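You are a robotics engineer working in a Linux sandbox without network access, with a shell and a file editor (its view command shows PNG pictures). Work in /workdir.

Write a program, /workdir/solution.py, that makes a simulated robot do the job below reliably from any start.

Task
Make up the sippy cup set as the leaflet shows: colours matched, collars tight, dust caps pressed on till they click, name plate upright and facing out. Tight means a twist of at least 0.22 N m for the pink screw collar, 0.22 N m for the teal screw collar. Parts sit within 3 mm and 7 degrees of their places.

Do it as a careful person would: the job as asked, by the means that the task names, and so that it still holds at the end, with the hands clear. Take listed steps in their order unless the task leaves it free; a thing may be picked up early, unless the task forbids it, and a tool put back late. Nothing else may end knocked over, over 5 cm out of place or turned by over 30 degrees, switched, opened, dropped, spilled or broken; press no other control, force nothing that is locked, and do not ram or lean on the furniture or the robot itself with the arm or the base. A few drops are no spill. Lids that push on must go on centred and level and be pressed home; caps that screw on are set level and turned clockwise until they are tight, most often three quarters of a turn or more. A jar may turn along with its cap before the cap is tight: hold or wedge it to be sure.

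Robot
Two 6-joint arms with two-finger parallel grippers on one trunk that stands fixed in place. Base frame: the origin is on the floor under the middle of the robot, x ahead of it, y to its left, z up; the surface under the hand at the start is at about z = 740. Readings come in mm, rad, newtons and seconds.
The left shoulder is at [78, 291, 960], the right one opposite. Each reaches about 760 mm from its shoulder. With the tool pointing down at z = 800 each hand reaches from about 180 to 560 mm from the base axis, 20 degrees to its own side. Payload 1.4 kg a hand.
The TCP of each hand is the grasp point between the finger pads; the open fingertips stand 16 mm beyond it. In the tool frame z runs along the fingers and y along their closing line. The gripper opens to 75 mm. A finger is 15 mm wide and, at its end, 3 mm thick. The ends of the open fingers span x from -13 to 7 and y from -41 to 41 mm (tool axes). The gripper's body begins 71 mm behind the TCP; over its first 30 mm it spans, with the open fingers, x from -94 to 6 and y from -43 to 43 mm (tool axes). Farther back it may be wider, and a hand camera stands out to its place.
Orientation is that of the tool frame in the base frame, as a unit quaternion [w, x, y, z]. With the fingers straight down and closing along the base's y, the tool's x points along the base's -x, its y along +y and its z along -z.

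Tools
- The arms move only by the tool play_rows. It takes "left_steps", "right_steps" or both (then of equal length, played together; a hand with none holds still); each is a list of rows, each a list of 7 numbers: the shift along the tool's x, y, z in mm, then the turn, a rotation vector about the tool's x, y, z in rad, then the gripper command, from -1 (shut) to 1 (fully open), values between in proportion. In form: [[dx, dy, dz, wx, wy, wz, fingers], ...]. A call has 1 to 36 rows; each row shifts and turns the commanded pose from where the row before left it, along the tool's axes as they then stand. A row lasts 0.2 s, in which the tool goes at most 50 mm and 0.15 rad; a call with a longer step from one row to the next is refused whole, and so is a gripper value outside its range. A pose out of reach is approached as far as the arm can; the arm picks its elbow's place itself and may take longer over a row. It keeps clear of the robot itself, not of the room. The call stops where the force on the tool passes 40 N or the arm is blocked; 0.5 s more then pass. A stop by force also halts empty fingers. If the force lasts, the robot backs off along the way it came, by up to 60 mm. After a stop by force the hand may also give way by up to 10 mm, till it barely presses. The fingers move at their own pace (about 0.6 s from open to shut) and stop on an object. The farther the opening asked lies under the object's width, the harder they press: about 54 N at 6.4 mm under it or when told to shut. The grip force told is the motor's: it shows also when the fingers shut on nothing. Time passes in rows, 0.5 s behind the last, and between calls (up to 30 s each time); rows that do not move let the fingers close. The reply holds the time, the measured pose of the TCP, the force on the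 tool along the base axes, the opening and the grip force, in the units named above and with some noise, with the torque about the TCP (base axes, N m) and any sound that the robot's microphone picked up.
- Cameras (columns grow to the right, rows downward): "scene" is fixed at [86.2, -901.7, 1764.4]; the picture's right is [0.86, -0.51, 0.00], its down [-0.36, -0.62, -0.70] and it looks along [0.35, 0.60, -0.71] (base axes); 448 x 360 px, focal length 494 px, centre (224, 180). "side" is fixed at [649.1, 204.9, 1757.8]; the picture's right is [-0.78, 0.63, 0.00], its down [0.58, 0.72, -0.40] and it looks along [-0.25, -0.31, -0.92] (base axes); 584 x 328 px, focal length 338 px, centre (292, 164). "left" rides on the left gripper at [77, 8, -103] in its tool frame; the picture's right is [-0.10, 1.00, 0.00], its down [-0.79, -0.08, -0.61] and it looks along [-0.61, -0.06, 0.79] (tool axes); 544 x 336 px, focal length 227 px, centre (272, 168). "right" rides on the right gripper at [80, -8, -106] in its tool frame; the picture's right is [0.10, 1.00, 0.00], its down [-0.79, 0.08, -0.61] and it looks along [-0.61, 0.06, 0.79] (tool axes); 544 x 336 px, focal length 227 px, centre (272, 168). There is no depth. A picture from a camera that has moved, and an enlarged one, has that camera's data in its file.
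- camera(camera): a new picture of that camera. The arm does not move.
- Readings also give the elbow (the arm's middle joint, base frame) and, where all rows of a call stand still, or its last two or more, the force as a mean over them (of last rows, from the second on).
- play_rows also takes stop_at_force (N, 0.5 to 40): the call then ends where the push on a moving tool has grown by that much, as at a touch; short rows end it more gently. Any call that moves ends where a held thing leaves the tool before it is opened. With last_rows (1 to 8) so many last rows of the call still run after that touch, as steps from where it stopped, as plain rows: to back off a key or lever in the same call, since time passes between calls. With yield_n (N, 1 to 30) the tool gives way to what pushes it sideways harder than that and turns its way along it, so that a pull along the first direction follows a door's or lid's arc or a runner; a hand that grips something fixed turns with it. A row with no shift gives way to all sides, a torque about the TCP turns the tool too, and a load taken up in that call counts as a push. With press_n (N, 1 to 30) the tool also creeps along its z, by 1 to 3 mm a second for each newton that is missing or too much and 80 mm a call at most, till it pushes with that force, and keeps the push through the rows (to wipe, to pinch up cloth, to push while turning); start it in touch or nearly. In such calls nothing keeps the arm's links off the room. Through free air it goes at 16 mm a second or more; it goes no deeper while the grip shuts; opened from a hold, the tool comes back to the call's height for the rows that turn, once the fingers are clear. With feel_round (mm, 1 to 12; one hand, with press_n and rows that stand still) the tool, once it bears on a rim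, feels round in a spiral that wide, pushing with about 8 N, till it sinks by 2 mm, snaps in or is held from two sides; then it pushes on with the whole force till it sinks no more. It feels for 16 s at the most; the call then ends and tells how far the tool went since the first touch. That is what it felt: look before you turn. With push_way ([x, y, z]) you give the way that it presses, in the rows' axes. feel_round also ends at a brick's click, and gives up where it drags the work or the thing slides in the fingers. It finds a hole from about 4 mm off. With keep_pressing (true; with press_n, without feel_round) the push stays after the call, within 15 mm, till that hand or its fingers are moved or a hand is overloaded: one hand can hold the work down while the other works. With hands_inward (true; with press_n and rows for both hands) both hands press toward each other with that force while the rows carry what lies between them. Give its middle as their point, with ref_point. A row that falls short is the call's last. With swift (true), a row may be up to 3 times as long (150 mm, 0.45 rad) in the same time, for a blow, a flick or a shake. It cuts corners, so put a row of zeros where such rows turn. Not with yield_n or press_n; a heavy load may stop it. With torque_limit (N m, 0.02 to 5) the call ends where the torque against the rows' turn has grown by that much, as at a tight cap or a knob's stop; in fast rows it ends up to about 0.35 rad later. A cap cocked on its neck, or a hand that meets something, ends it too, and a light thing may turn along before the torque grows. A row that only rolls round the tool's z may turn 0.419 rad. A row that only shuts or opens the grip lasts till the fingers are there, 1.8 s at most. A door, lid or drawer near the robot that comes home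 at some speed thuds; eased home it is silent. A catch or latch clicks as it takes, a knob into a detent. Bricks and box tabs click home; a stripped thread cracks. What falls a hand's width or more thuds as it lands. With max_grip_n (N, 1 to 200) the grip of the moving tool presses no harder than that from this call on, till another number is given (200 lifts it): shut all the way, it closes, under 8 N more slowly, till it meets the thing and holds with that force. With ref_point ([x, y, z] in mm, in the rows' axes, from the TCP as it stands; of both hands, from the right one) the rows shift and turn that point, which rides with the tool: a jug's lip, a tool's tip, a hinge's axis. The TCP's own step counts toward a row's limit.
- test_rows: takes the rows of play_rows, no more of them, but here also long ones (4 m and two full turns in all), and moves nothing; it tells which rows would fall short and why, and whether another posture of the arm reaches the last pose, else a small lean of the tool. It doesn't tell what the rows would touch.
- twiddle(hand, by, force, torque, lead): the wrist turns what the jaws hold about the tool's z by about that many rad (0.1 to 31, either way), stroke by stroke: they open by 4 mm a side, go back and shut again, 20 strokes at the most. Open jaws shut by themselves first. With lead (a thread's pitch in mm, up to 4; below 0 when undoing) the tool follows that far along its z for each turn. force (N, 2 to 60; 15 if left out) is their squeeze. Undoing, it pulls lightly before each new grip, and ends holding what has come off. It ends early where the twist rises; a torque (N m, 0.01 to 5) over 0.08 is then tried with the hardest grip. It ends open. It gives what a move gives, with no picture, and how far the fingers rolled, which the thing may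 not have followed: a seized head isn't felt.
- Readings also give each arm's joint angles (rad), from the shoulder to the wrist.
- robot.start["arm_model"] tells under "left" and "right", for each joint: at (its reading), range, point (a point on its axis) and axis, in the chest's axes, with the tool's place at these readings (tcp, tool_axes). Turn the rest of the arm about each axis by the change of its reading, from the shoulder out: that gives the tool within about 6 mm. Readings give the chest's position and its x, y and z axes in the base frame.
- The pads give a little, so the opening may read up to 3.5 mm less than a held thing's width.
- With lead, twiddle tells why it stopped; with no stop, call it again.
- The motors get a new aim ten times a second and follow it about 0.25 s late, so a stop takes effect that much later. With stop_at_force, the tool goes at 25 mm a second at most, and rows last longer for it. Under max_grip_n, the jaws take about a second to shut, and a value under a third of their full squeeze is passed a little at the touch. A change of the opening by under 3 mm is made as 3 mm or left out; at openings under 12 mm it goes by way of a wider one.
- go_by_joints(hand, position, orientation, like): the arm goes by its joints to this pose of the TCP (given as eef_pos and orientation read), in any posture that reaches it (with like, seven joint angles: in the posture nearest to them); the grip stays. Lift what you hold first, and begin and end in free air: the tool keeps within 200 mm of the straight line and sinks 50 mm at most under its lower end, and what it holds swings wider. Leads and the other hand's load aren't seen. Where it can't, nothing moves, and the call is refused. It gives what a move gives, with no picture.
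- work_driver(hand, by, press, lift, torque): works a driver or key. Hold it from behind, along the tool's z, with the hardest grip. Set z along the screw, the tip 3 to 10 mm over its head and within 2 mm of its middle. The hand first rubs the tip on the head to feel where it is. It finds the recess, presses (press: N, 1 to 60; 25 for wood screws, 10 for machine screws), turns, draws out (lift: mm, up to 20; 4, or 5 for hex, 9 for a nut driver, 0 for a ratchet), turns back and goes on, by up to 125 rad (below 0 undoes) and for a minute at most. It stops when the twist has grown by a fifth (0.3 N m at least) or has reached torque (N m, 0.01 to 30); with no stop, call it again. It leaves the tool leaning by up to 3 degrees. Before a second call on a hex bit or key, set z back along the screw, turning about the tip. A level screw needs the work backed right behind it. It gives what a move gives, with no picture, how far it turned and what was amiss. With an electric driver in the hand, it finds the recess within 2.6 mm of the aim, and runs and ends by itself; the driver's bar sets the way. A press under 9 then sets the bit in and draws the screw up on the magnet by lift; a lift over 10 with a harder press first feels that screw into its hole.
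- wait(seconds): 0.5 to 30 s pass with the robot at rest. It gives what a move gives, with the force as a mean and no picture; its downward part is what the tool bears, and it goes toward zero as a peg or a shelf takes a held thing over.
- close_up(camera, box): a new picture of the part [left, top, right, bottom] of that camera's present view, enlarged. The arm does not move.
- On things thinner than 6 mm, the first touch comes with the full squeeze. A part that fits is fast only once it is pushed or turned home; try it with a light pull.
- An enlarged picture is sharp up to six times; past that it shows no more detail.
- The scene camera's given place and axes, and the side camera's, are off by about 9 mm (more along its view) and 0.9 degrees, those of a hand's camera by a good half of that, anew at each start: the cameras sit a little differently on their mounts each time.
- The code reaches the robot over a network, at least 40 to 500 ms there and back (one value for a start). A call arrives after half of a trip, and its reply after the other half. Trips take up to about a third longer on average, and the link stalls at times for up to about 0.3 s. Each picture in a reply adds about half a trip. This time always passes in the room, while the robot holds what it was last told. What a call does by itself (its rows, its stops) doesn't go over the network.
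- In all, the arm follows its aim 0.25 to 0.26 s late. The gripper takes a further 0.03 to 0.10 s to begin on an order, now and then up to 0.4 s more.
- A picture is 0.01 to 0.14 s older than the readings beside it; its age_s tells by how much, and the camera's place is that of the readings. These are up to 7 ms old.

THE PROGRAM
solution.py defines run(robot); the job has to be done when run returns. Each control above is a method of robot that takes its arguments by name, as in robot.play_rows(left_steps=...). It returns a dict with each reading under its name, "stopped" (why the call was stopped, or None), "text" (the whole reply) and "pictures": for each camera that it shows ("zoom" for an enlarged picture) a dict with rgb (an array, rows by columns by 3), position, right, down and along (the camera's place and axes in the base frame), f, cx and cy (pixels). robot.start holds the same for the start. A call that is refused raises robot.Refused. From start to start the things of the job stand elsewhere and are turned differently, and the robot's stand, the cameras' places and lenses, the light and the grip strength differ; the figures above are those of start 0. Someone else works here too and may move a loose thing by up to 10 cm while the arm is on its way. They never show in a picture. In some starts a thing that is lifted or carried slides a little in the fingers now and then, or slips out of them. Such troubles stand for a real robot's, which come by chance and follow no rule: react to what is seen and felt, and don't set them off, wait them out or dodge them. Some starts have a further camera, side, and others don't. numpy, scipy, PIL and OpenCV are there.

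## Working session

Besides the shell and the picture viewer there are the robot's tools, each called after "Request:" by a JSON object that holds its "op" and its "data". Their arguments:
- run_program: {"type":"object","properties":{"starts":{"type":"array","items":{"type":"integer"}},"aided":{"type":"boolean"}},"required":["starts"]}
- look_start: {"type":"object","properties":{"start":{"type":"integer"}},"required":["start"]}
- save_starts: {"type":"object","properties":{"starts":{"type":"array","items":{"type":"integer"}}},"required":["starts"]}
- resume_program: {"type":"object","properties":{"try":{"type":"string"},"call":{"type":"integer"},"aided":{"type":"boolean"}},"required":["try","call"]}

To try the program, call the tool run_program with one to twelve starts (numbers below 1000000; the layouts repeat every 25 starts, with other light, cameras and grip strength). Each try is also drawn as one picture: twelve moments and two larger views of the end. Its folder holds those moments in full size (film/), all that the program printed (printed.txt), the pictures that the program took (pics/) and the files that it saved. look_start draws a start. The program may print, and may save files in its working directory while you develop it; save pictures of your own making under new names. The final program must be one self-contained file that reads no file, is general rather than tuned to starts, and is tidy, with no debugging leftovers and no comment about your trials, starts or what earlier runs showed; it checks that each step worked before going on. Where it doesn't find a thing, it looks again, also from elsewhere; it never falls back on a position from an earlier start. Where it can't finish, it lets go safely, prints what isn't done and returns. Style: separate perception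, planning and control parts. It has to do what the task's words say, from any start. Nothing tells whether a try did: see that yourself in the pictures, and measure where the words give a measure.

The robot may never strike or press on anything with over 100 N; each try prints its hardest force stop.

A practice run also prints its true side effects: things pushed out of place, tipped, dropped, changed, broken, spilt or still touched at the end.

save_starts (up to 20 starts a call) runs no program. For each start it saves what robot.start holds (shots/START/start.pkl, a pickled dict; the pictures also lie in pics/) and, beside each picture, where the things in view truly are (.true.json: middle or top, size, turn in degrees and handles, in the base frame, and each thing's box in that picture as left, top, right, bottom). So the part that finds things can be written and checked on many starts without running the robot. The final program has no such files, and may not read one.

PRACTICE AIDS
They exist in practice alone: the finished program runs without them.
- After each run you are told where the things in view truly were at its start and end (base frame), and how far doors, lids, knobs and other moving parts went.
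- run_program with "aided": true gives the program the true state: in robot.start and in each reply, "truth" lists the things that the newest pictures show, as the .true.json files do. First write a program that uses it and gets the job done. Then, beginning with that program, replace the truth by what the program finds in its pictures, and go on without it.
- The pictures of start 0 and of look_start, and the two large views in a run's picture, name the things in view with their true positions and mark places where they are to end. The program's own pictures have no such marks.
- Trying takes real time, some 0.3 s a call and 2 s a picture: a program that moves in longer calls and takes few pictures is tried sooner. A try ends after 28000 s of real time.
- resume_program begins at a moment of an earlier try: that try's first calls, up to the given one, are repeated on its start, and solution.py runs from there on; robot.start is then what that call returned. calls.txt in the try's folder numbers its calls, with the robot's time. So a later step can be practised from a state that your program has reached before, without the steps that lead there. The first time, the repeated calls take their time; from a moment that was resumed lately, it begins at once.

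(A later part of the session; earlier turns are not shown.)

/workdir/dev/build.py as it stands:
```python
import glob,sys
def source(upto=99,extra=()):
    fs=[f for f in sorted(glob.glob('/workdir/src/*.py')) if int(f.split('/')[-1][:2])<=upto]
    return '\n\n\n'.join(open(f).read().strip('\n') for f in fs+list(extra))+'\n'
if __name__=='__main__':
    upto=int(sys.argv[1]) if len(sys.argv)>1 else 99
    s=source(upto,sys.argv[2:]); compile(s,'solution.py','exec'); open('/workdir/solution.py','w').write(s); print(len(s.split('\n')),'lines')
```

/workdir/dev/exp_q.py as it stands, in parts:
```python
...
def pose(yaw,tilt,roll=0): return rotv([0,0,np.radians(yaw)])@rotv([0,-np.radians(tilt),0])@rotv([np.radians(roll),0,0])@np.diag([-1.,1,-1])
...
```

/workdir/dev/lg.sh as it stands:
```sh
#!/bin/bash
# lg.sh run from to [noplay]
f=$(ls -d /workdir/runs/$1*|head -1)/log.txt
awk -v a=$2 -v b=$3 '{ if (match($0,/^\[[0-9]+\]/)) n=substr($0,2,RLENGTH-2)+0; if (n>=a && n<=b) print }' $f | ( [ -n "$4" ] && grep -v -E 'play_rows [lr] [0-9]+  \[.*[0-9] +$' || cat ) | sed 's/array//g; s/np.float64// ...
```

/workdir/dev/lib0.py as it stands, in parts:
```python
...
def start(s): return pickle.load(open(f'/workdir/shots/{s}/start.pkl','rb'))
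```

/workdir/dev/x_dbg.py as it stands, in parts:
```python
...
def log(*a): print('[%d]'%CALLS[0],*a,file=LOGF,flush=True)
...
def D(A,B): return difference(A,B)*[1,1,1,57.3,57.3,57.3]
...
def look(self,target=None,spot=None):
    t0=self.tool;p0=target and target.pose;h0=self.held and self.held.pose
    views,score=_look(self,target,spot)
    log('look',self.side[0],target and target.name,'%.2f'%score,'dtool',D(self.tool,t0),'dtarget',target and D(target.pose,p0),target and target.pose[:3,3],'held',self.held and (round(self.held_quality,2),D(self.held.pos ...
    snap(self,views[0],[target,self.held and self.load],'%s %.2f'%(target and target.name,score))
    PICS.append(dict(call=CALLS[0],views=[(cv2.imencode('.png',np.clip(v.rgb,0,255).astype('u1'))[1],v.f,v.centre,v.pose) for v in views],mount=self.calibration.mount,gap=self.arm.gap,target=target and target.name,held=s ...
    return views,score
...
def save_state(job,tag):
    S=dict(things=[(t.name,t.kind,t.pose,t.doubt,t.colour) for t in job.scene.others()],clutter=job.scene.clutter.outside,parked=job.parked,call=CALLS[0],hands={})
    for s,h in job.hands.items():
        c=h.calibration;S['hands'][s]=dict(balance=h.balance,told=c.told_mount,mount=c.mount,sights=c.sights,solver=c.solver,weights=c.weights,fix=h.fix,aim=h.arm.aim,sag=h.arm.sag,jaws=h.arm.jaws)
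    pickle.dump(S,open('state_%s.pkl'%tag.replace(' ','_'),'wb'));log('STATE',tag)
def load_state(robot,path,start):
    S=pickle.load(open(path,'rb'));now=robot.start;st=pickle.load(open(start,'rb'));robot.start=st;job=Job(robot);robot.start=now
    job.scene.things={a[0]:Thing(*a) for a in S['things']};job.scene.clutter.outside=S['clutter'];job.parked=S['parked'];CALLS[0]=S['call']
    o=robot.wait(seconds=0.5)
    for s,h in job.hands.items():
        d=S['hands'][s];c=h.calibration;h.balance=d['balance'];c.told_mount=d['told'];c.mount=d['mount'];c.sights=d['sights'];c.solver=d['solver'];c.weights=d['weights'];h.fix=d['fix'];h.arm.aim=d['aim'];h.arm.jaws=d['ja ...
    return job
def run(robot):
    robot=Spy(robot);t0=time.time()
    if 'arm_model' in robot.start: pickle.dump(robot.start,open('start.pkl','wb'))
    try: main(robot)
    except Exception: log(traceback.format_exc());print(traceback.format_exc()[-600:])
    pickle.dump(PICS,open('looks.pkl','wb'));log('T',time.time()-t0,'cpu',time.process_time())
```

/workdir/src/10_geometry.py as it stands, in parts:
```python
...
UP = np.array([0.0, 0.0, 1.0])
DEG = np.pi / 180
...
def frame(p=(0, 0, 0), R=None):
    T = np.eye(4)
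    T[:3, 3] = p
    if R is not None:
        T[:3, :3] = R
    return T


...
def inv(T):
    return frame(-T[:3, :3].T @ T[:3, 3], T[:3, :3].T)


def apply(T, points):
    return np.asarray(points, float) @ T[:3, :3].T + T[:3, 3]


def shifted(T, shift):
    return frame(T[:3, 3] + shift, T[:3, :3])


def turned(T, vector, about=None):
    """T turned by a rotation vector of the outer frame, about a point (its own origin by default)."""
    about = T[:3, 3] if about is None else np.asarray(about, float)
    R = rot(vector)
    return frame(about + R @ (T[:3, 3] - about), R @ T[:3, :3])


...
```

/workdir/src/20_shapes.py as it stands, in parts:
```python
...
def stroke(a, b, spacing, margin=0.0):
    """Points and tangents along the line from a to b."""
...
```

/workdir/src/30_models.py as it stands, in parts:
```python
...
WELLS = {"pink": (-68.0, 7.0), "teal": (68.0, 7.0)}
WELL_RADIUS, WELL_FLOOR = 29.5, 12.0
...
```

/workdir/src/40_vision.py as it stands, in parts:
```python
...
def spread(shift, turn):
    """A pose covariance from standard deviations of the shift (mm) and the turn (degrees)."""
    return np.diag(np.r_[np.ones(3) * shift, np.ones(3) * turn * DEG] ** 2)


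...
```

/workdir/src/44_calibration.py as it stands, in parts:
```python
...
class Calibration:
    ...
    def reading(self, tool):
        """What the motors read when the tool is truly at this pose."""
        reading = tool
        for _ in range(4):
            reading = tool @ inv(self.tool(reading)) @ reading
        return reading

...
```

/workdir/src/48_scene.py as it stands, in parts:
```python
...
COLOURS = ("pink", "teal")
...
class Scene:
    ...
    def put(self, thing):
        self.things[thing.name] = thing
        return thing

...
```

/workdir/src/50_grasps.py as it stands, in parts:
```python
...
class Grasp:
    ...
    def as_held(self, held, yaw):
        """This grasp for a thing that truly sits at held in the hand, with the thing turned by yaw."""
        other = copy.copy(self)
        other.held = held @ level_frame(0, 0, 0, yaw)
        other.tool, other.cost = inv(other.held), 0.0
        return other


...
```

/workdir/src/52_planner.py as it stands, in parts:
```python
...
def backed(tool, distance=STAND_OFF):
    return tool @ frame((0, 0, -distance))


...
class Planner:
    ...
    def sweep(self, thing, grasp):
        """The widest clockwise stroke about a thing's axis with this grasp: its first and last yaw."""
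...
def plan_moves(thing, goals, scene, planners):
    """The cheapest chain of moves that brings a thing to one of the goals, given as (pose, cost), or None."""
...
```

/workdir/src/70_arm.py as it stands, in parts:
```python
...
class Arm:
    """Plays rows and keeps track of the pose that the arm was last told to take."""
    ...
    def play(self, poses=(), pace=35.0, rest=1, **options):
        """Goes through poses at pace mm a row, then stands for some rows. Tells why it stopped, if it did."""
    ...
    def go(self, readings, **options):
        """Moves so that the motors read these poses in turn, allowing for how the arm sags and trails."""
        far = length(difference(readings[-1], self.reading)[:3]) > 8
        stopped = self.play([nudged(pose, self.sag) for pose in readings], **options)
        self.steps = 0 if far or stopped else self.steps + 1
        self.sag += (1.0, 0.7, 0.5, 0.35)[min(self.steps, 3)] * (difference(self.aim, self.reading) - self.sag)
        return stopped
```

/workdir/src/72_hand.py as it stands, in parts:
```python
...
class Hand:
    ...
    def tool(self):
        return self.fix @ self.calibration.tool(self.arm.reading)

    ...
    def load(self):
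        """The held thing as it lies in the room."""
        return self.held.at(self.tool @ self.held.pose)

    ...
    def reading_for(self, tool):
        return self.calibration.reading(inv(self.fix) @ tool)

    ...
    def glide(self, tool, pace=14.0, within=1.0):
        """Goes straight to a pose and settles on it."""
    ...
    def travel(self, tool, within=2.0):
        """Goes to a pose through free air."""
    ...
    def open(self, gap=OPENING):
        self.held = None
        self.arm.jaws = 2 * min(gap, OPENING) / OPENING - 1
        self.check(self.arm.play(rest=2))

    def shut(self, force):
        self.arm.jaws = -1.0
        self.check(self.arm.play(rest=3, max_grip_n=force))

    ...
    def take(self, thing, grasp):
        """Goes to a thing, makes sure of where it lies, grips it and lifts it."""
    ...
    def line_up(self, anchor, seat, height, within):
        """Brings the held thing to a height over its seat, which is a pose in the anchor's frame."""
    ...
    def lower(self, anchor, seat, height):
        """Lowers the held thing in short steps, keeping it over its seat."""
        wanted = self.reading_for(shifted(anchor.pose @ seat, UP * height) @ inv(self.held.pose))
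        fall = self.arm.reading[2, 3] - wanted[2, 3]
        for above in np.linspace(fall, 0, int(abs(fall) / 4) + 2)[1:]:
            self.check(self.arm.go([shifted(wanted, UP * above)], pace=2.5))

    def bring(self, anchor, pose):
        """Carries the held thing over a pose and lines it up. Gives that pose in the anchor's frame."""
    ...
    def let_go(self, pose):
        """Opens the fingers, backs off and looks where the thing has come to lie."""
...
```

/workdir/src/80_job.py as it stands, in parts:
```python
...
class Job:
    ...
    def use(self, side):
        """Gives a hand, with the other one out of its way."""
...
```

```bash
cd /workdir && W=200 dev/lg.sh 016_start0 561 700 | sed "s/'size': [^]]*\]//; s/'foot_top_z'.*//; s/'push_way': [^]]*\]//; s/{'centre': //; s/dtool.*held/held/" | grep -v -E '\] r [23] \[' | head -70
```

```text
[561] r 11 {'press_n': 12  'torque_limit': 0.3} [495.1 -382.8 885.1] F [-8.5 2.3 12.4] M [0.35 0.01 0.08] gap 53.5 41.7 
[561] stroke 0 2 None turned [1.4 2.1 -1.2 -0.6 -0.2 -39.5] text 
[563] look r teal cup 0.38 held 0.57 [0.2 -0.1 -0.2 0.1 0.3 -0 ]
[563] TRUE teal screw collar [497.0 -383.0 877.0]  'yaw': -125.0 'tilt': 2 
[563] TRUE teal sippy cup [496.0 -383.0 817.0]  'yaw': -131.0 'tilt': 1 
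[563] TRUE teal handle ring [496.0 -383.0 829.0]  'yaw': -88.0 'tilt': 1 
[565] r 22 [497.1 -392.8 882.5] F [-5.1 3.3 -1 ] M [-0.05 -0.01 0.0] gap 75.0 0.1 
[572] r 2 {'max_grip_n': 45} [494.8 -387.2 885.3] F [5.5 -1.2 1.2] M [0.0 0.01 -0.01] gap 53.7 39.8 
[573] r 11 {'press_n': 12  'torque_limit': 0.3} [494 -384.7 883.2] F [-0.8 -3.2 15.3] M [0.15 0.32 0.06] gap 53.7 40.6 
[573] stroke 1 0 None turned [-2.9 2.7 -4.8 0.9 -0.6 -40.2] text 
[575] look r teal cup 0.41 held 0.53 [-0.3 -0.2 -1.7 -0.3 0.7 0.2]
[575] TRUE teal screw collar [495.0 -382.0 876.0]  'yaw': -166.0 'tilt': 0 
[575] TRUE teal sippy cup [495.0 -382.0 816.0]  'yaw': -133.0 'tilt': 0 
[575] TRUE teal handle ring [495.0 -383.0 829.0]  'yaw': -90.0 'tilt': 0 
[576] r 11 {'press_n': 12  'torque_limit': 0.3} [494.1 -383.5 882.9] F [-2.5 -0.4 13.4] M [0.15 0.16 0.11] gap 53.7 40.5 
[576] stroke 1 1 None turned [0.1 3.9 -0.1 0.1 0.2 -39.5] text 
[578] look r teal cup 0.56 held 0.54 [0  -0.1 -0.1 0.1 -0.1 -0 ]
[578] TRUE teal screw collar [497.0 -383.0 875.0]  'yaw': 154.0 'tilt': 1 
[578] TRUE teal sippy cup [496.0 -383.0 816.0]  'yaw': -133.0 'tilt': 1 
[578] TRUE teal handle ring [496.0 -383.0 829.0]  'yaw': -90.0 'tilt': 1 
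[579] r 11 {'press_n': 12  'torque_limit': 0.3} [495.1 -382 881 ] F [-3.4 1.5 14.2] M [0.32 0.09 0.1] gap 53.7 40.7 
[579] stroke 1 2 None turned [1.5 2.3 -0.4 -0.7 -0.5 -39.9] text 
[581] look r teal cup 0.56 held 0.61 [0.2 -0  -0.2 -0  0.6 0 ]
[581] TRUE teal screw collar [498.0 -382.0 875.0]  'yaw': 114.0 'tilt': 1 
[581] TRUE teal sippy cup [496.0 -383.0 816.0]  'yaw': -133.0 'tilt': 1 
[581] TRUE teal handle ring [496.0 -383.0 829.0]  'yaw': -90.0 'tilt': 1 
[583] r 22 [496 -384.4 871.6] F [-5.8 3.2 1 ] M [-0.01 -0.01 -0.04] gap 74.6 0.0 
[591] r 2 {'max_grip_n': 45} [493.8 -388.5 881.3] F [2.4 -1 2 ] M [-0.05 0.08 0.02] gap 53.7 41.0 
[592] r 11 {'press_n': 12  'torque_limit': 0.3} [493.2 -385.1 880 ] F [-3.1 -2.5 15.7] M [0.12 0.28 0.06] gap 53.7 41.2 
[592] stroke 2 0 None turned [-2.9 2.5 -3.9 0.8 -0.2 -40.2] text 
[594] look r teal cup 0.36 held 0.16 [-0.9 -0.6 0.5 -0.1 -1.9 0 ]
[594] TRUE teal screw collar [496.0 -382.0 875.0]  'yaw': 74.0 'tilt': 1 
[594] TRUE teal sippy cup [496.0 -382.0 816.0]  'yaw': -134.0 'tilt': 1 
[594] TRUE teal handle ring [495.0 -383.0 829.0]  'yaw': -21.0 'tilt': 1 
[595] r 11 {'press_n': 12  'torque_limit': 0.3} [493.4 -382.9 879.3] F [-5.8 0.8 12.4] M [0.18 0.23 0.11] gap 53.7 41.4 
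[595] stroke 2 1 None turned [0.2 4.1 -0.1 -0 -0.1 -39.4] text 
[597] look r teal cup 0.54 held 0.18 [4.7 -1  0.8 -0.8 21.7 -3.8]
[597] TRUE teal screw collar [498.0 -383.0 874.0]  'yaw': 35.0 'tilt': 1 
[597] TRUE teal sippy cup [497.0 -383.0 816.0]  'yaw': -133.0 'tilt': 1 
[597] TRUE teal handle ring [497.0 -383.0 829.0]  'yaw': -21.0 'tilt': 1 
[598] r 11 {'press_n': 12  'torque_limit': 0.3} [495.9 -381.8 877.5] F [-8.8 2.5 12.6] M [0.21 -0.05 0.09] gap 53.7 40.8 
[598] stroke 2 2 None turned [3.2 2.1 -0.4 -0.4 0.1 -39.7] text 
[600] look r teal cup 0.47 held 0.21 [0.2 -0  -0.7 -0.7 -0.1 0.8]
[600] TRUE teal screw collar [500.0 -383.0 874.0]  'yaw': -5.0 'tilt': 2 
[600] TRUE teal sippy cup [498.0 -383.0 817.0]  'yaw': -133.0 'tilt': 2 
[600] TRUE teal handle ring [498.0 -384.0 830.0]  'yaw': -20.0 'tilt': 2 
[602] r 22 [493 -389.8 870 ] F [-5.3 2.4 -0.4] M [-0.05 -0.07 -0.03] gap 74.6 0.0 
[603] r 4 [490.5 -393.2 876.1] F [-5.1 3.6 -0.1] M [-0.04 0.04 -0.03] gap 74.6 0.1 
[605] r 2 {'max_grip_n': 45} [492.9 -392.2 877.5] F [3.3 -2.7 1 ] M [-0.11 0.07 0.03] gap 53.5 41.5 
[606] r 11 {'press_n': 12  'torque_limit': 0.3} [496.7 -385.3 877.8] F [-4.5 -3.4 13.7] M [0.03 0.35 0.08] gap 53.5 41.4 
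[606] stroke 3 0 None turned [3.2 6.1 -2.3 2.1 -2.2 -38.8] text 
[608] look r teal cup 0.32 held 0.4 [-1.3 0.2 -9.6 -1.6 -2.9 1.7]
[608] TRUE teal screw collar [504.0 -379.0 875.0]  'yaw': -45.0 'tilt': 4 
[608] TRUE teal sippy cup [500.0 -381.0 818.0]  'yaw': -131.0 'tilt': 4 
[608] TRUE teal handle ring [500.0 -382.0 831.0]  'yaw': -11.0 'tilt': 4 
[609] r 11 {'press_n': 12  'torque_limit': 0.3} [508.4 -387.9 878.3] F [-3.2 1.1 13.8] M [0.2 0.38 0.09] gap 53.5 41.0 
[609] stroke 3 1 None turned [8.5 -2.3 3.7 -0 -2.9 -40.2] text 
[611] look r teal cup 0.15 held 0.3 [-10.8 -1.8 4  -1.6 -2.3 1.2]
[611] TRUE teal screw collar [518.0 -386.0 876.0]  'yaw': -87.0 'tilt': 12 
[611] TRUE teal sippy cup [506.0 -384.0 820.0]  'yaw': -130.0 'tilt': 12 
[611] TRUE teal handle ring [510.0 -386.0 833.0]  'yaw': -12.0 'tilt': 12 
[612] r 11 {'press_n': 12  'torque_limit': 0.3} [508 -400 874.] F [0.8 3.9 13.4] M [0.27 0.18 0.02] gap 53.5 41.1 
[612] stroke 3 2 None turned [-1.4 -10 -1.6 -0.7 -1.8 -42 ] text 
[614] look r teal cup 0.12 held 0.33 [-10.4 -0  7.4 -2.6 -0.7 2.3]
[614] TRUE teal screw collar [515.0 -404.0 875.0]  'yaw': -130.0 'tilt': 16 
[614] TRUE teal sippy cup [505.0 -393.0 821.0]  'yaw': -134.0 'tilt': 16 
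[614] TRUE teal handle ring [508.0 -397.0 833.0]  'yaw': -14.0 'tilt': 16 
[616] r 22 [506.9 -384.5 835.7] F [0 0.7 0.4] M [-0.04 0.01 -0.04] gap 75.0 0.0 
[617] r 6 [481.8 -403.7 879.4] F [3.7 -1.8 -0.7] M [0.01 -0.06 0.04] gap 75.0 0.1 
[620] r 2 {'max_grip_n': 45} [481.9 -405.6 882.5] F [4.3 -3.4 0 ] M [-0.04 0.03 -0.01] gap 49.1 42.6 
```

View /workdir/tmp/a.png

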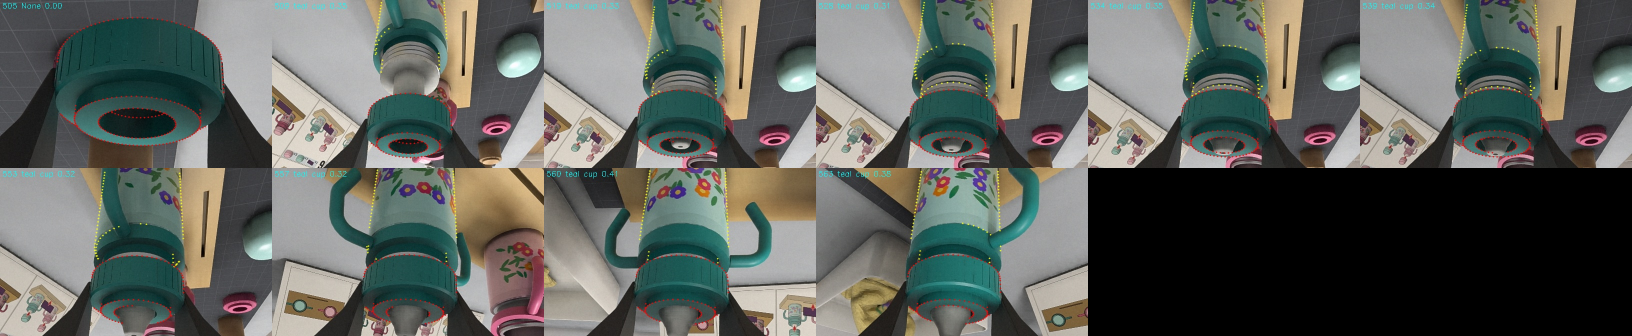

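```bash
cd /workdir
cat > dev/x_2.py <<'E'
def tr(n):
    t=TRUTH.get(n);return t and (t['centre'],t['yaw'],t['tilt'])
def bear(hand,tools,force,**o):
    arm=hand.arm;z=arm.reading[2,3]-np.clip((force-arm.force[2])/3.0,-5,5)
    W=[hand.reading_for(T) for T in tools]
    for w in W: w[2,3]=z
    arm.steps=0
    return arm.go(W,pace=5,**o)
def main(robot):
    R='/workdir/runs/015_start0/'
    job=load_state(robot,R+'state_spout_1.pkl',R+'start.pkl');sc=job.scene;stand=sc.things['stand']
    for c in COLOURS:
        cup=sc.things[c+' cup'];cup.pose=stand.pose@frame((*WELLS[c],WELL_FLOOR));cup.doubt=spread((1,1,.2),(.1,.1,1))
    thing=sc.things['teal collar'];cup,pose=job.seat('collar','teal')
    moves=plan_moves(thing,[(pose,0)],sc,job.planners);move=moves[0];hand=job.use(move.side);arm=hand.arm
    hand.take(thing,move.grasp)
    g=hand.grasp.as_held(hand.held.pose,0);tools=hand.planner.sweep(hand.held.at(pose),g);log('sweep',len(tools)*5)
    first=tools[2];hand.held.pose=inv(first)@pose
    seat=inv(cup.pose)@pose
    hand.travel(shifted(pose,UP*46)@inv(hand.held.pose))
    hand.line_up(cup,seat,46,1.5);hand.lower(cup,seat,17);hand.line_up(cup,seat,17,1.0)
    hand.lower(cup,seat,8);grip=inv(hand.held.pose);collar=hand.held
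    tight=0
    for n in range(6):
        arm.jaws=-1.;arm.play(rest=2,max_grip_n=45);free=arm.sag.copy()
        at=lambda a:turned(cup.pose@seat,-UP*a*DEG)@grip
        press=25
        for i in range(4): bear(hand,[at(0)],press)
        for a in range(10,151,10):
            s=bear(hand,[at(a-5),at(a)],press,torque_limit=0.8)
            lever_=hand.tool[:3,3]-cup.pose[:3,3];mz=arm.moment[2]+np.cross(lever_/1000,arm.force)[2]
            log('S',n,a,press,s,'F',arm.force,'mz %.2f'%mz,'miss',D(at(a),hand.tool),'lag %.1f'%D(arm.aim,arm.reading)[5],tr('teal screw collar'),tr('teal sippy cup'),tr('teal handle ring')[1])
            if mz>.3:
                tight+=1
                if tight==4: press=33
                if tight==7: press=12
            if s or (tight>=7 and a%30==0 and press==12 and tight<100 and (tight:=tight+50)>100): break
        arm.sag=free;arm.steps=0;arm.go([arm.reading]);arm.go([arm.reading])
        z=hand.load.pose[2,3];hand.open(75);height=z-(cup.pose@seat)[2,3];log('height',height)
        arm.go([hand.reading_for(shifted(at(b),UP*(height+4))) for b in range(a,-1,-10)])
        collar=sc.put(collar.at(shifted(cup.pose@seat,UP*height),spread((1,1,2),(.2,.2,1))))
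        hand.look(collar);height=collar.pose[2,3]-(cup.pose@seat)[2,3];log('seen height',height,tr('teal screw collar'),tr('teal sippy cup'))
        if tight>50 or s: break
        hand.glide(collar.pose@grip,within=.8);cup.pose[:2,3]=collar.pose[:2,3]
        hand.held=collar.at(inv(grip),spread(1,1))
    hand.glide(backed(hand.tool),within=3);hand.look(collar);save_state(job,'collar')
E
python3 dev/build.py 99 dev/x_dbg.py dev/x_2.py
```

```text
1969 lines
```

Request:
{"op": "resume_program", "data": {"try": "015_start0", "call": 487, "aided": true}}

```text
start 0: the program ran to its end; ended at 962 s after 176 calls; force stops 0; side effects: none; picture: runs/017_start0/film.png
truly, at the start (base frame, mm): bamboo gift stand middle [486.0, -315.0, 762.0], turned -90.0 degrees; pink sippy cup middle [460.0, -123.0, 804.0], turned -122.0 degrees; pink handle ring middle [311.0, 226.0, 770.0], turned 11.0 degrees; drinking spout middle [428.0, 285.0, 758.0], turned 126.0 degrees; teal sippy cup middle [493.0, -25.0, 804.0], turned -90.0 degrees; teal handle ring middle [373.0, 39.0, 779.0], turned -90.0 degrees; drinking spout middle [562.0, 231.0, 762.0], turned -21.0 degrees; name plate middle [365.0, -385.0, 772.0], turned -90.0 degrees; pink screw collar middle [373.0, -80.0, 759.0], turned 90.0 degrees; pink dust cap middle [558.0, 89.0, 763.0], turned 143.0 degrees; teal screw collar middle [351.0, -151.0, 759.0], turned 4.0 degrees; teal dust cap middle [377.0, -276.0, 766.0], turned 78.0 degrees; wooden block middle [373.0, 187.0, 776.0], turned -90.0 degrees; wooden block middle [373.0, 39.0, 776.0], turned -90.0 degrees; black kit board middle [435.0, -115.0, 751.0], turned -90.0 degrees
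truly, at the end (base frame, mm): bamboo gift stand middle [495.0, -318.0, 762.0], turned -89.0 degrees; pink sippy cup middle [502.0, -250.0, 816.0], turned -151.0 degrees; pink handle ring middle [503.0, -244.0, 847.0], turned -129.0 degrees; drinking spout middle [504.0, -385.0, 883.0], turned -113.0 degrees; teal sippy cup middle [504.0, -385.0, 816.0], turned 57.0 degrees; teal handle ring middle [504.0, -384.0, 829.0], turned 92.0 degrees; drinking spout middle [564.0, 231.0, 762.0], turned -21.0 degrees; name plate middle [368.0, -386.0, 772.0], turned -90.0 degrees; pink screw collar middle [375.0, -81.0, 759.0], turned 90.0 degrees; pink dust cap middle [561.0, 89.0, 763.0], turned 143.0 degrees; teal screw collar middle [504.0, -385.0, 871.0], turned -5.0 degrees; teal dust cap middle [379.0, -277.0, 766.0], turned 78.0 degrees; yellow t-shirt middle [621.0, -681.0, 778.0], its own corners (two of the hem, then the upper outer ends) [[525.0, -713.0, 747.0], [617.0, -716.0, 745.0], [690.0, -753.0, 748.0], [587.0, -586.0, 745.0]], the middle of its top edge [716.0, -641.0, 755.0], 23% lying open; t-shirt basket middle [623.0, -670.0, 775.0], turned -90.0 degrees; black kit board middle [437.0, -116.0, 751.0], turned -90.0 degrees; wooden block middle [374.0, 186.0, 776.0], turned -90.0 degrees
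```

```bash
cd /workdir && W=240 dev/lg.sh 017_start0 487 700 | grep -E '\] (S |height|seen)|crack|click|thud' | sed 's/ None//; s/\.0\b//g' | awk 'NR<16 && NR%2==0 || NR>=16 && NR<60 && NR%4==0 || NR>=60 || /height/'
```

```text
[529] S 0 20 25 F [-4.3 -2 22.3] mz 0.02 miss [-0.8 -1.9 -2.5 -0.9 0.5 -0.8] lag -0 [494 -383 877] -26 0 [494 -383 816] -130 0 -91
[531] S 0 40 25 F [-6 0.1 23.4] mz 0.08 miss [-1.5 -1.3 -2.1 -0.4 0.3 -0.5] lag -0.5 [496 -383 877] -46 1 [495 -383 816] -130 1 -92
[533] S 0 60 25 F [-6.5 0.9 25.6] mz 0.10 miss [-1.3 -0.7 -2.1 0.1 0.3 0 ] lag -0.6 [497 -383 877] -66 1 [495 -383 816] -130 1 -91
[535] S 0 80 25 F [-6.6 2.4 24.2] mz 0.10 miss [-1.4 1.2 -1.3 0.4 0.2 -0.2] lag -0.9 [497 -384 877] -86 1 [496 -383 816] -130 1 -95
[537] S 0 100 25 F [-7.7 4.7 23.4] mz 0.09 miss [-1.7 1.7 -2.5 0.6 0.3 -0.1] lag -1.1 [498 -384 877] -106 1 [496 -384 816] -130 1 -94
[539] S 0 120 25 F [-5.8 4 21 ] mz 0.14 miss [-1.3 2.5 -2.5 0.7 0.4 0.1] lag -0.9 [498 -386 877] -126 2 [496 -385 817] -130 2 -94
[541] S 0 140 25 F [-3.8 4 21.3] mz 0.10 miss [-0.8 2.6 -2.3 0.9 0 0.2] lag -0.5 [497 -387 876] -146 2 [496 -385 816] -130 2 -94
[545] height 4.970892668542319
[548] seen height 6.018813259980334 [495 -384 876] -156 0 [495 -384 816] -130 0
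[559] S 1 30 25 F [-3.5 -2.2 24.3] mz 0.08 miss [0.7 -0.8 1 -0.3 0.2 -0 ] lag -0.1 [497 -384 875] 174 0 [496 -384 816] -130 0 -95
[563] S 1 70 25 F [-9.7 1.2 24.5] mz 0.13 miss [0.3 -0.8 0.6 0.3 -0.2 -0.2] lag -0.6 [499 -384 875] 135 1 [498 -384 816] -130 1 -94
[567] S 1 110 25 F [-9 4.2 23.6] mz 0.09 miss [-1.3 1.2 0.2 0.4 0 -0 ] lag -1.2 [500 -386 875] 95 2 [499 -385 817] -130 2 -94
[571] S 1 150 25 F [0.1 3.2 22.6] mz 0.07 miss [0.2 1.4 0.7 0.5 0.2 -0.1] lag -1.1 [498 -388 875] 55 1 [498 -386 816] -130 1 -95
[574] height 2.1803036051545632
[577] seen height 4.126310886219358 [498 -385 874] 55 0 [498 -385 816] -130 0
[589] S 2 20 25 F [-2.5 -3.5 22.1] mz 0.06 miss [-0 -1.4 1.7 -0.5 0.3 0.1] lag 0.6 [498 -384 874] 35 0 [498 -384 816] -130 0 -95
[593] S 2 60 25 F [-7.6 0.7 25.5] mz 0.12 miss [-0.8 -1.4 2.4 0 0.2 -0.1] lag -0.5 [501 -384 874] -5 1 [500 -384 816] -130 1 -95
[597] S 2 100 25 F [-9.5 5 22.4] mz 0.09 miss [-1.5 1.4 1.8 0.4 0.3 -0.4] lag -1 [502 -386 873] -44 1 [501 -385 816] -130 2 -91
[601] S 2 140 25 F [-5.8 5.3 23.3] mz 0.08 miss [-1 2.2 2.7 0.5 -0 0.2] lag -0.9 [501 -388 873] -85 2 [501 -387 816] -129 2 -103
[605] height 0.3218159495125974
[608] seen height 2.5578207278065292 [500 -386 872] -95 0 [500 -386 816] -129 0
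[615] S 3 10 25 F [-0.6 -4.4 20.3] mz 0.08 miss [0.6 -1.5 3.7 -0.6 0 0.2] lag 0.8 [500 -385 872] -106 0 [500 -385 816] -129 0 -102
[619] S 3 50 25 F [-7.4 -0.6 26.5] mz 0.08 miss [-0.7 -1.6 5.6 -0.2 -0.1 -0.6] lag -0.2 [502 -384 872] -145 1 [502 -385 816] -129 1 -102
[623] S 3 90 25 F [-11 2.7 24 ] mz 0.11 miss [-2 0.7 5.4 0.6 0.4 -0.2] lag -0.9 [505 -386 872] 176 2 [503 -386 817] -128 2 -101
[624] S 3 100 25 F [-7.1 3.6 26.1] mz 0.39 miss [-2.6 0.3 5 1 0.2 -1.6] lag -2.4 [506 -386 872] 167 2 [504 -385 817] -132 2 -105
[625] S 3 110 25 F [-4.5 3.1 22.5] mz 0.26 miss [-2.4 1.9 4.1 0.4 0.5 -0.2] lag -2.1 [506 -388 872] 156 2 [504 -386 817] -143 2 -115
[626] S 3 120 25 F [-6.6 3.5 20.7] mz 0.35 miss [-2.5 1.9 4.2 0.9 0.2 -0.1] lag -2.2 [506 -388 872] 146 2 [504 -386 817] -153 2 -125
[627] S 3 130 25 F [-5.4 4.3 21.2] mz 0.26 miss [-1.6 2.5 4.6 0.7 0.5 0.2] lag -1.9 [505 -389 872] 135 2 [503 -387 817] -164 2 -132
[628] S 3 140 25 F [-1.9 3.8 22 ] mz 0.28 miss [-1 2.7 4.9 0.9 0.4 0 ] lag -2 [504 -390 872] 125 2 [503 -387 817] -173 2 -141
[629] S 3 150 25 F [-3.9 4.2 19.4] mz 0.20 miss [-0.2 2.8 4.6 0.6 0.5 0.2] lag -1.8 [503 -390 872] 115 3 [503 -388 817] 176 3 -152
[632] height -1.1648242115419407
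[635] seen height 1.504015930603373 [502 -385 871] 114 0 [502 -385 816] 176 0
[643] S 4 10 25 F [-1.3 -3.9 20.3] mz 0.17 miss [0.3 -0.7 2.7 -0.3 0.4 0.2] lag 0.1 [503 -386 871] 104 0 [503 -386 816] 165 0 -164
[644] S 4 20 25 F [-4.3 -4.3 23.9] mz 0.28 miss [0.4 -0.9 4 -0.4 0.2 -0.5] lag -0.4 [502 -385 871] 95 0 [502 -385 816] 156 0 -173
[645] S 4 30 25 F [-8.5 -2.6 25 ] mz 0.45 miss [0.4 -1.9 4.8 -0 0.1 -0.5] lag -0.8 [503 -384 871] 85 0 [503 -384 816] 147 0 174
[646] S 4 40 25 F [-7 -1.7 25 ] mz 0.37 miss [0.3 -0.8 4.2 0.1 0 -0.7] lag -1.3 [503 -385 872] 75 1 [503 -385 816] 137 1 166
[647] S 4 50 33 F [-7.1 -1 27.3] mz 0.34 miss [0.3 -0.8 6.7 -0.1 -0.5 -0.5] lag -1.6 [504 -385 872] 65 1 [503 -385 816] 127 1 162
[648] S 4 60 33 F [-10.8 -0.3 29.1] mz 0.55 miss [1.3 -1.1 8.4 -0.1 -0.3 -1 ] lag -2.4 [504 -385 871] 56 0 [503 -385 816] 118 0 153
[649] S 4 70 33 F [-12.3 1.9 30.7] mz 0.44 miss [0.4 -0.4 8.5 -0.1 -0.3 -0.4] lag -2.5 [505 -385 872] 45 1 [504 -385 816] 107 1 142
[650] S 4 80 12 F [-8.7 0.8 26.6] mz 0.43 miss [-0.2 0.1 5.1 0.4 0.1 -0.2] lag -2.6 [506 -385 872] 35 1 [504 -385 816] 97 1 133
[651] S 4 90 12 F [-7.7 1.5 21 ] mz 0.31 miss [-1.5 1 2.4 0.5 -0.2 0.6] lag -2 [507 -386 872] 25 2 [505 -386 817] 87 2 122
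[652] S 4 100 12 F [-9.2 2.6 14.6] mz 0.31 miss [-1.6 1 1.6 0.5 0.2 -0.1] lag -2.2 [507 -387 872] 15 2 [505 -386 817] 77 2 113
[653] S 4 110 12 F [-7.5 2.4 14.5] mz 0.26 miss [-1.2 1.6 1.6 0.3 0.1 0.3] lag -2 [506 -388 872] 5 2 [505 -386 817] 67 2 102
[654] S 4 120 12 F [-7.3 2.2 13.6] mz 0.29 miss [-1.8 1.5 1.3 0.3 0 0.3] lag -1.7 [507 -388 872] -5 2 [505 -386 817] 57 2 92
[657] height 1.1349305002677283
[660] seen height 1.6666835402060087 [504 -385 871] -5 0 [504 -385 816] 57 0
```

```bash
cd /workdir
cat >> dev/x_dbg.py <<'E'
PLAYS=[];_play=Arm.play
def play(self,*a,**k):
    s=_play(self,*a,**k);PLAYS.append((CALLS[0],self.side,self.aim,self.reading,self.force,self.moment,s,self.reply[self.side+'_joint angles']));return s
Arm.play=play
def tr(n):
    t=TRUTH.get(n);return t and (t['centre'],t['yaw'],t['tilt'])
E
sed -i "s/pickle.dump(PICS,open('looks.pkl','wb'))/pickle.dump(PICS,open('looks.pkl','wb'));pickle.dump(PLAYS,open('plays.pkl','wb'))/" dev/x_dbg.py
grep STATE runs/017_start0/log.txt; tail -2 runs/017_start0/calls.txt
cat > dev/x_3.py <<'E'
def bear(hand,tools,force,**o):
    arm=hand.arm;z=arm.reading[2,3]-np.clip((force-arm.force[2])/2.0,-4,4)
    W=[hand.reading_for(T) for T in tools]
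    for w in W: w[2,3]=z
    arm.steps=0
    return arm.go(W,pace=5,**o)
def main(robot):
    job=load_state(robot,'/workdir/runs/017_start0/state_collar.pkl','/workdir/runs/015_start0/start.pkl');sc=job.scene;stand=sc.things['stand']
    stand.pose=shifted(stand.pose,[7,-2.5,0]);hand=job.use('right');arm=hand.arm
    for c in COLOURS:
        cup=sc.things[c+' cup'];cup.pose=stand.pose@frame((*WELLS[c],WELL_FLOOR))
        sc.things[c+' ring'].pose=cup.pose@frame(UP*40.5)
    sc.things['pink ring'].pose=turned(shifted(sc.things['pink ring'].pose,UP*18),UP*-39*DEG)
    sc.things['spout 1'].pose=sc.things['teal cup'].pose@frame(UP*104.3)
    thing=sc.things['plate'];anchor,pose=job.seat('plate',None)
    move=plan_moves(thing,[(pose,0)],sc,job.planners)[0];hand.take(thing,move.grasp)
    seat=hand.bring(anchor,move.pose);log('T',tr('name plate'),tr('bamboo gift stand'));free=arm.sag.copy()
    for h in (13,11,9,6,3,0):
        hand.lower(anchor,seat,h);log('H',h,'load',D(hand.load.pose,anchor.pose@seat),'F',arm.force,tr('name plate'))
        if arm.force[2]>7: break
    down=[float(v) for v in -UP@arm.reading[:3,:3]]
    s=arm.play(rest=3,press_n=10,push_way=down,feel_round=4);log('felt',s,'load',D(hand.load.pose,anchor.pose@seat),tr('name plate'))
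    hand.look(anchor,move.pose[:3,3]);log('seen',D(hand.load.pose,anchor.pose@seat))
    arm.aim=arm.reading;arm.play(rest=1);log('after',D(arm.aim,arm.reading),arm.force)
    try: hand.let_go(anchor.pose@seat)
    except Mishap as e: log(e)
    log('T',tr('name plate'),tr('bamboo gift stand'),D(sc.things['plate'].pose,anchor.pose@seat));save_state(job,'plate')
    thing=sc.things['teal cap'];collar=sc.things['teal collar'];pose=collar.pose@frame(UP*16)
    move=plan_moves(thing,[(pose,0)],sc,job.planners)[0];hand.take(thing,move.grasp)
    seat=hand.bring(collar,move.pose);log('T',tr('teal dust cap'),tr('teal screw collar'));free=arm.sag.copy()
    for h in (7,5,3,1,-1):
        hand.lower(collar,seat,h);log('H',h,'load',D(hand.load.pose,collar.pose@seat),'F',arm.force,tr('teal dust cap'))
        if arm.force[2]>4: break
    arm.sag=free;arm.go([arm.reading])
    try: cap=hand.let_go(hand.load.pose)
    except Mishap as e: log(e)
    cap=sc.things['teal cap'];log('T',tr('teal dust cap'),D(cap.pose,collar.pose@seat));save_state(job,'cap on')
    R=hand.tool[:3,:3];tip=np.array([-7,0,16.]);over=lambda h:frame(apply(cap.pose,UP*34)+UP*h-R@tip,R)
    hand.glide(over(25),within=2);hand.shut(30);hand.look(cap);hand.glide(over(4),within=1);free=arm.sag.copy()
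    for f in (4,4,8,8,12,16,20,24,28,32,34,34):
        s=bear(hand,[over(0)],f);log('P',f,s,arm.force,D(over(0),hand.tool),tr('teal dust cap'),tr('teal sippy cup'))
        if s: break
    arm.sag=free;arm.steps=0;arm.go([hand.reading_for(over(25))],pace=5);hand.open();hand.look(cap);log('T',tr('teal dust cap'),D(cap.pose,collar.pose@seat))
E
python3 dev/build.py 99 dev/x_dbg.py dev/x_3.py
```

```text
[663] STATE collar
662 961.9 s camera
663 962.1 s close_up
1972 lines
```

Request:
{"op": "resume_program", "data": {"try": "017_start0", "call": 663, "aided": true}}

```text
start 0: the program ran to its end; ended at 963 s after 1 calls; force stops 0; side effects: none; picture: runs/018_start0/film.png
truly, at the start (base frame, mm): bamboo gift stand middle [486.0, -315.0, 762.0], turned -90.0 degrees; pink sippy cup middle [460.0, -123.0, 804.0], turned -122.0 degrees; pink handle ring middle [311.0, 226.0, 770.0], turned 11.0 degrees; drinking spout middle [428.0, 285.0, 758.0], turned 126.0 degrees; teal sippy cup middle [493.0, -25.0, 804.0], turned -90.0 degrees; teal handle ring middle [373.0, 39.0, 779.0], turned -90.0 degrees; drinking spout middle [562.0, 231.0, 762.0], turned -21.0 degrees; name plate middle [365.0, -385.0, 772.0], turned -90.0 degrees; pink screw collar middle [373.0, -80.0, 759.0], turned 90.0 degrees; pink dust cap middle [558.0, 89.0, 763.0], turned 143.0 degrees; teal screw collar middle [351.0, -151.0, 759.0], turned 4.0 degrees; teal dust cap middle [377.0, -276.0, 766.0], turned 78.0 degrees; wooden block middle [373.0, 187.0, 776.0], turned -90.0 degrees; wooden block middle [373.0, 39.0, 776.0], turned -90.0 degrees; black kit board middle [435.0, -115.0, 751.0], turned -90.0 degrees
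truly, at the end (base frame, mm): bamboo gift stand middle [495.0, -318.0, 762.0], turned -89.0 degrees; pink sippy cup middle [502.0, -250.0, 816.0], turned -151.0 degrees; pink handle ring middle [503.0, -244.0, 847.0], turned -129.0 degrees; drinking spout middle [504.0, -385.0, 883.0], turned -113.0 degrees; teal sippy cup middle [504.0, -385.0, 816.0], turned 57.0 degrees; teal handle ring middle [504.0, -384.0, 829.0], turned 92.0 degrees; drinking spout middle [564.0, 231.0, 762.0], turned -21.0 degrees; name plate middle [368.0, -386.0, 772.0], turned -90.0 degrees; pink screw collar middle [375.0, -81.0, 759.0], turned 90.0 degrees; pink dust cap middle [561.0, 89.0, 763.0], turned 143.0 degrees; teal screw collar middle [504.0, -385.0, 871.0], turned -5.0 degrees; teal dust cap middle [379.0, -277.0, 766.0], turned 78.0 degrees; yellow t-shirt middle [621.0, -681.0, 778.0], its own corners (two of the hem, then the upper outer ends) [[525.0, -713.0, 747.0], [617.0, -716.0, 745.0], [690.0, -753.0, 748.0], [587.0, -586.0, 745.0]], the middle of its top edge [716.0, -641.0, 755.0], 23% lying open; t-shirt basket middle [623.0, -670.0, 775.0], turned -90.0 degrees; black kit board middle [437.0, -116.0, 751.0], turned -90.0 degrees; wooden block middle [374.0, 186.0, 776.0], turned -90.0 degrees
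Traceback (most recent call last):
  File "solution.py", line 1918, in run
    try: main(robot)
         ~~~~^^^^^^^
  File "solution.py", line 1944, in main
    move=plan_moves(thing,[(pose,0)],sc,job.planners)[0];hand.take(thing,move.grasp)
         ~~~~~~~~~~~~~~~~~~~~~~~~~~~~~~~~~~~~~~~~~~~~^^^
TypeError: 'NoneType' object is not subscriptable
```

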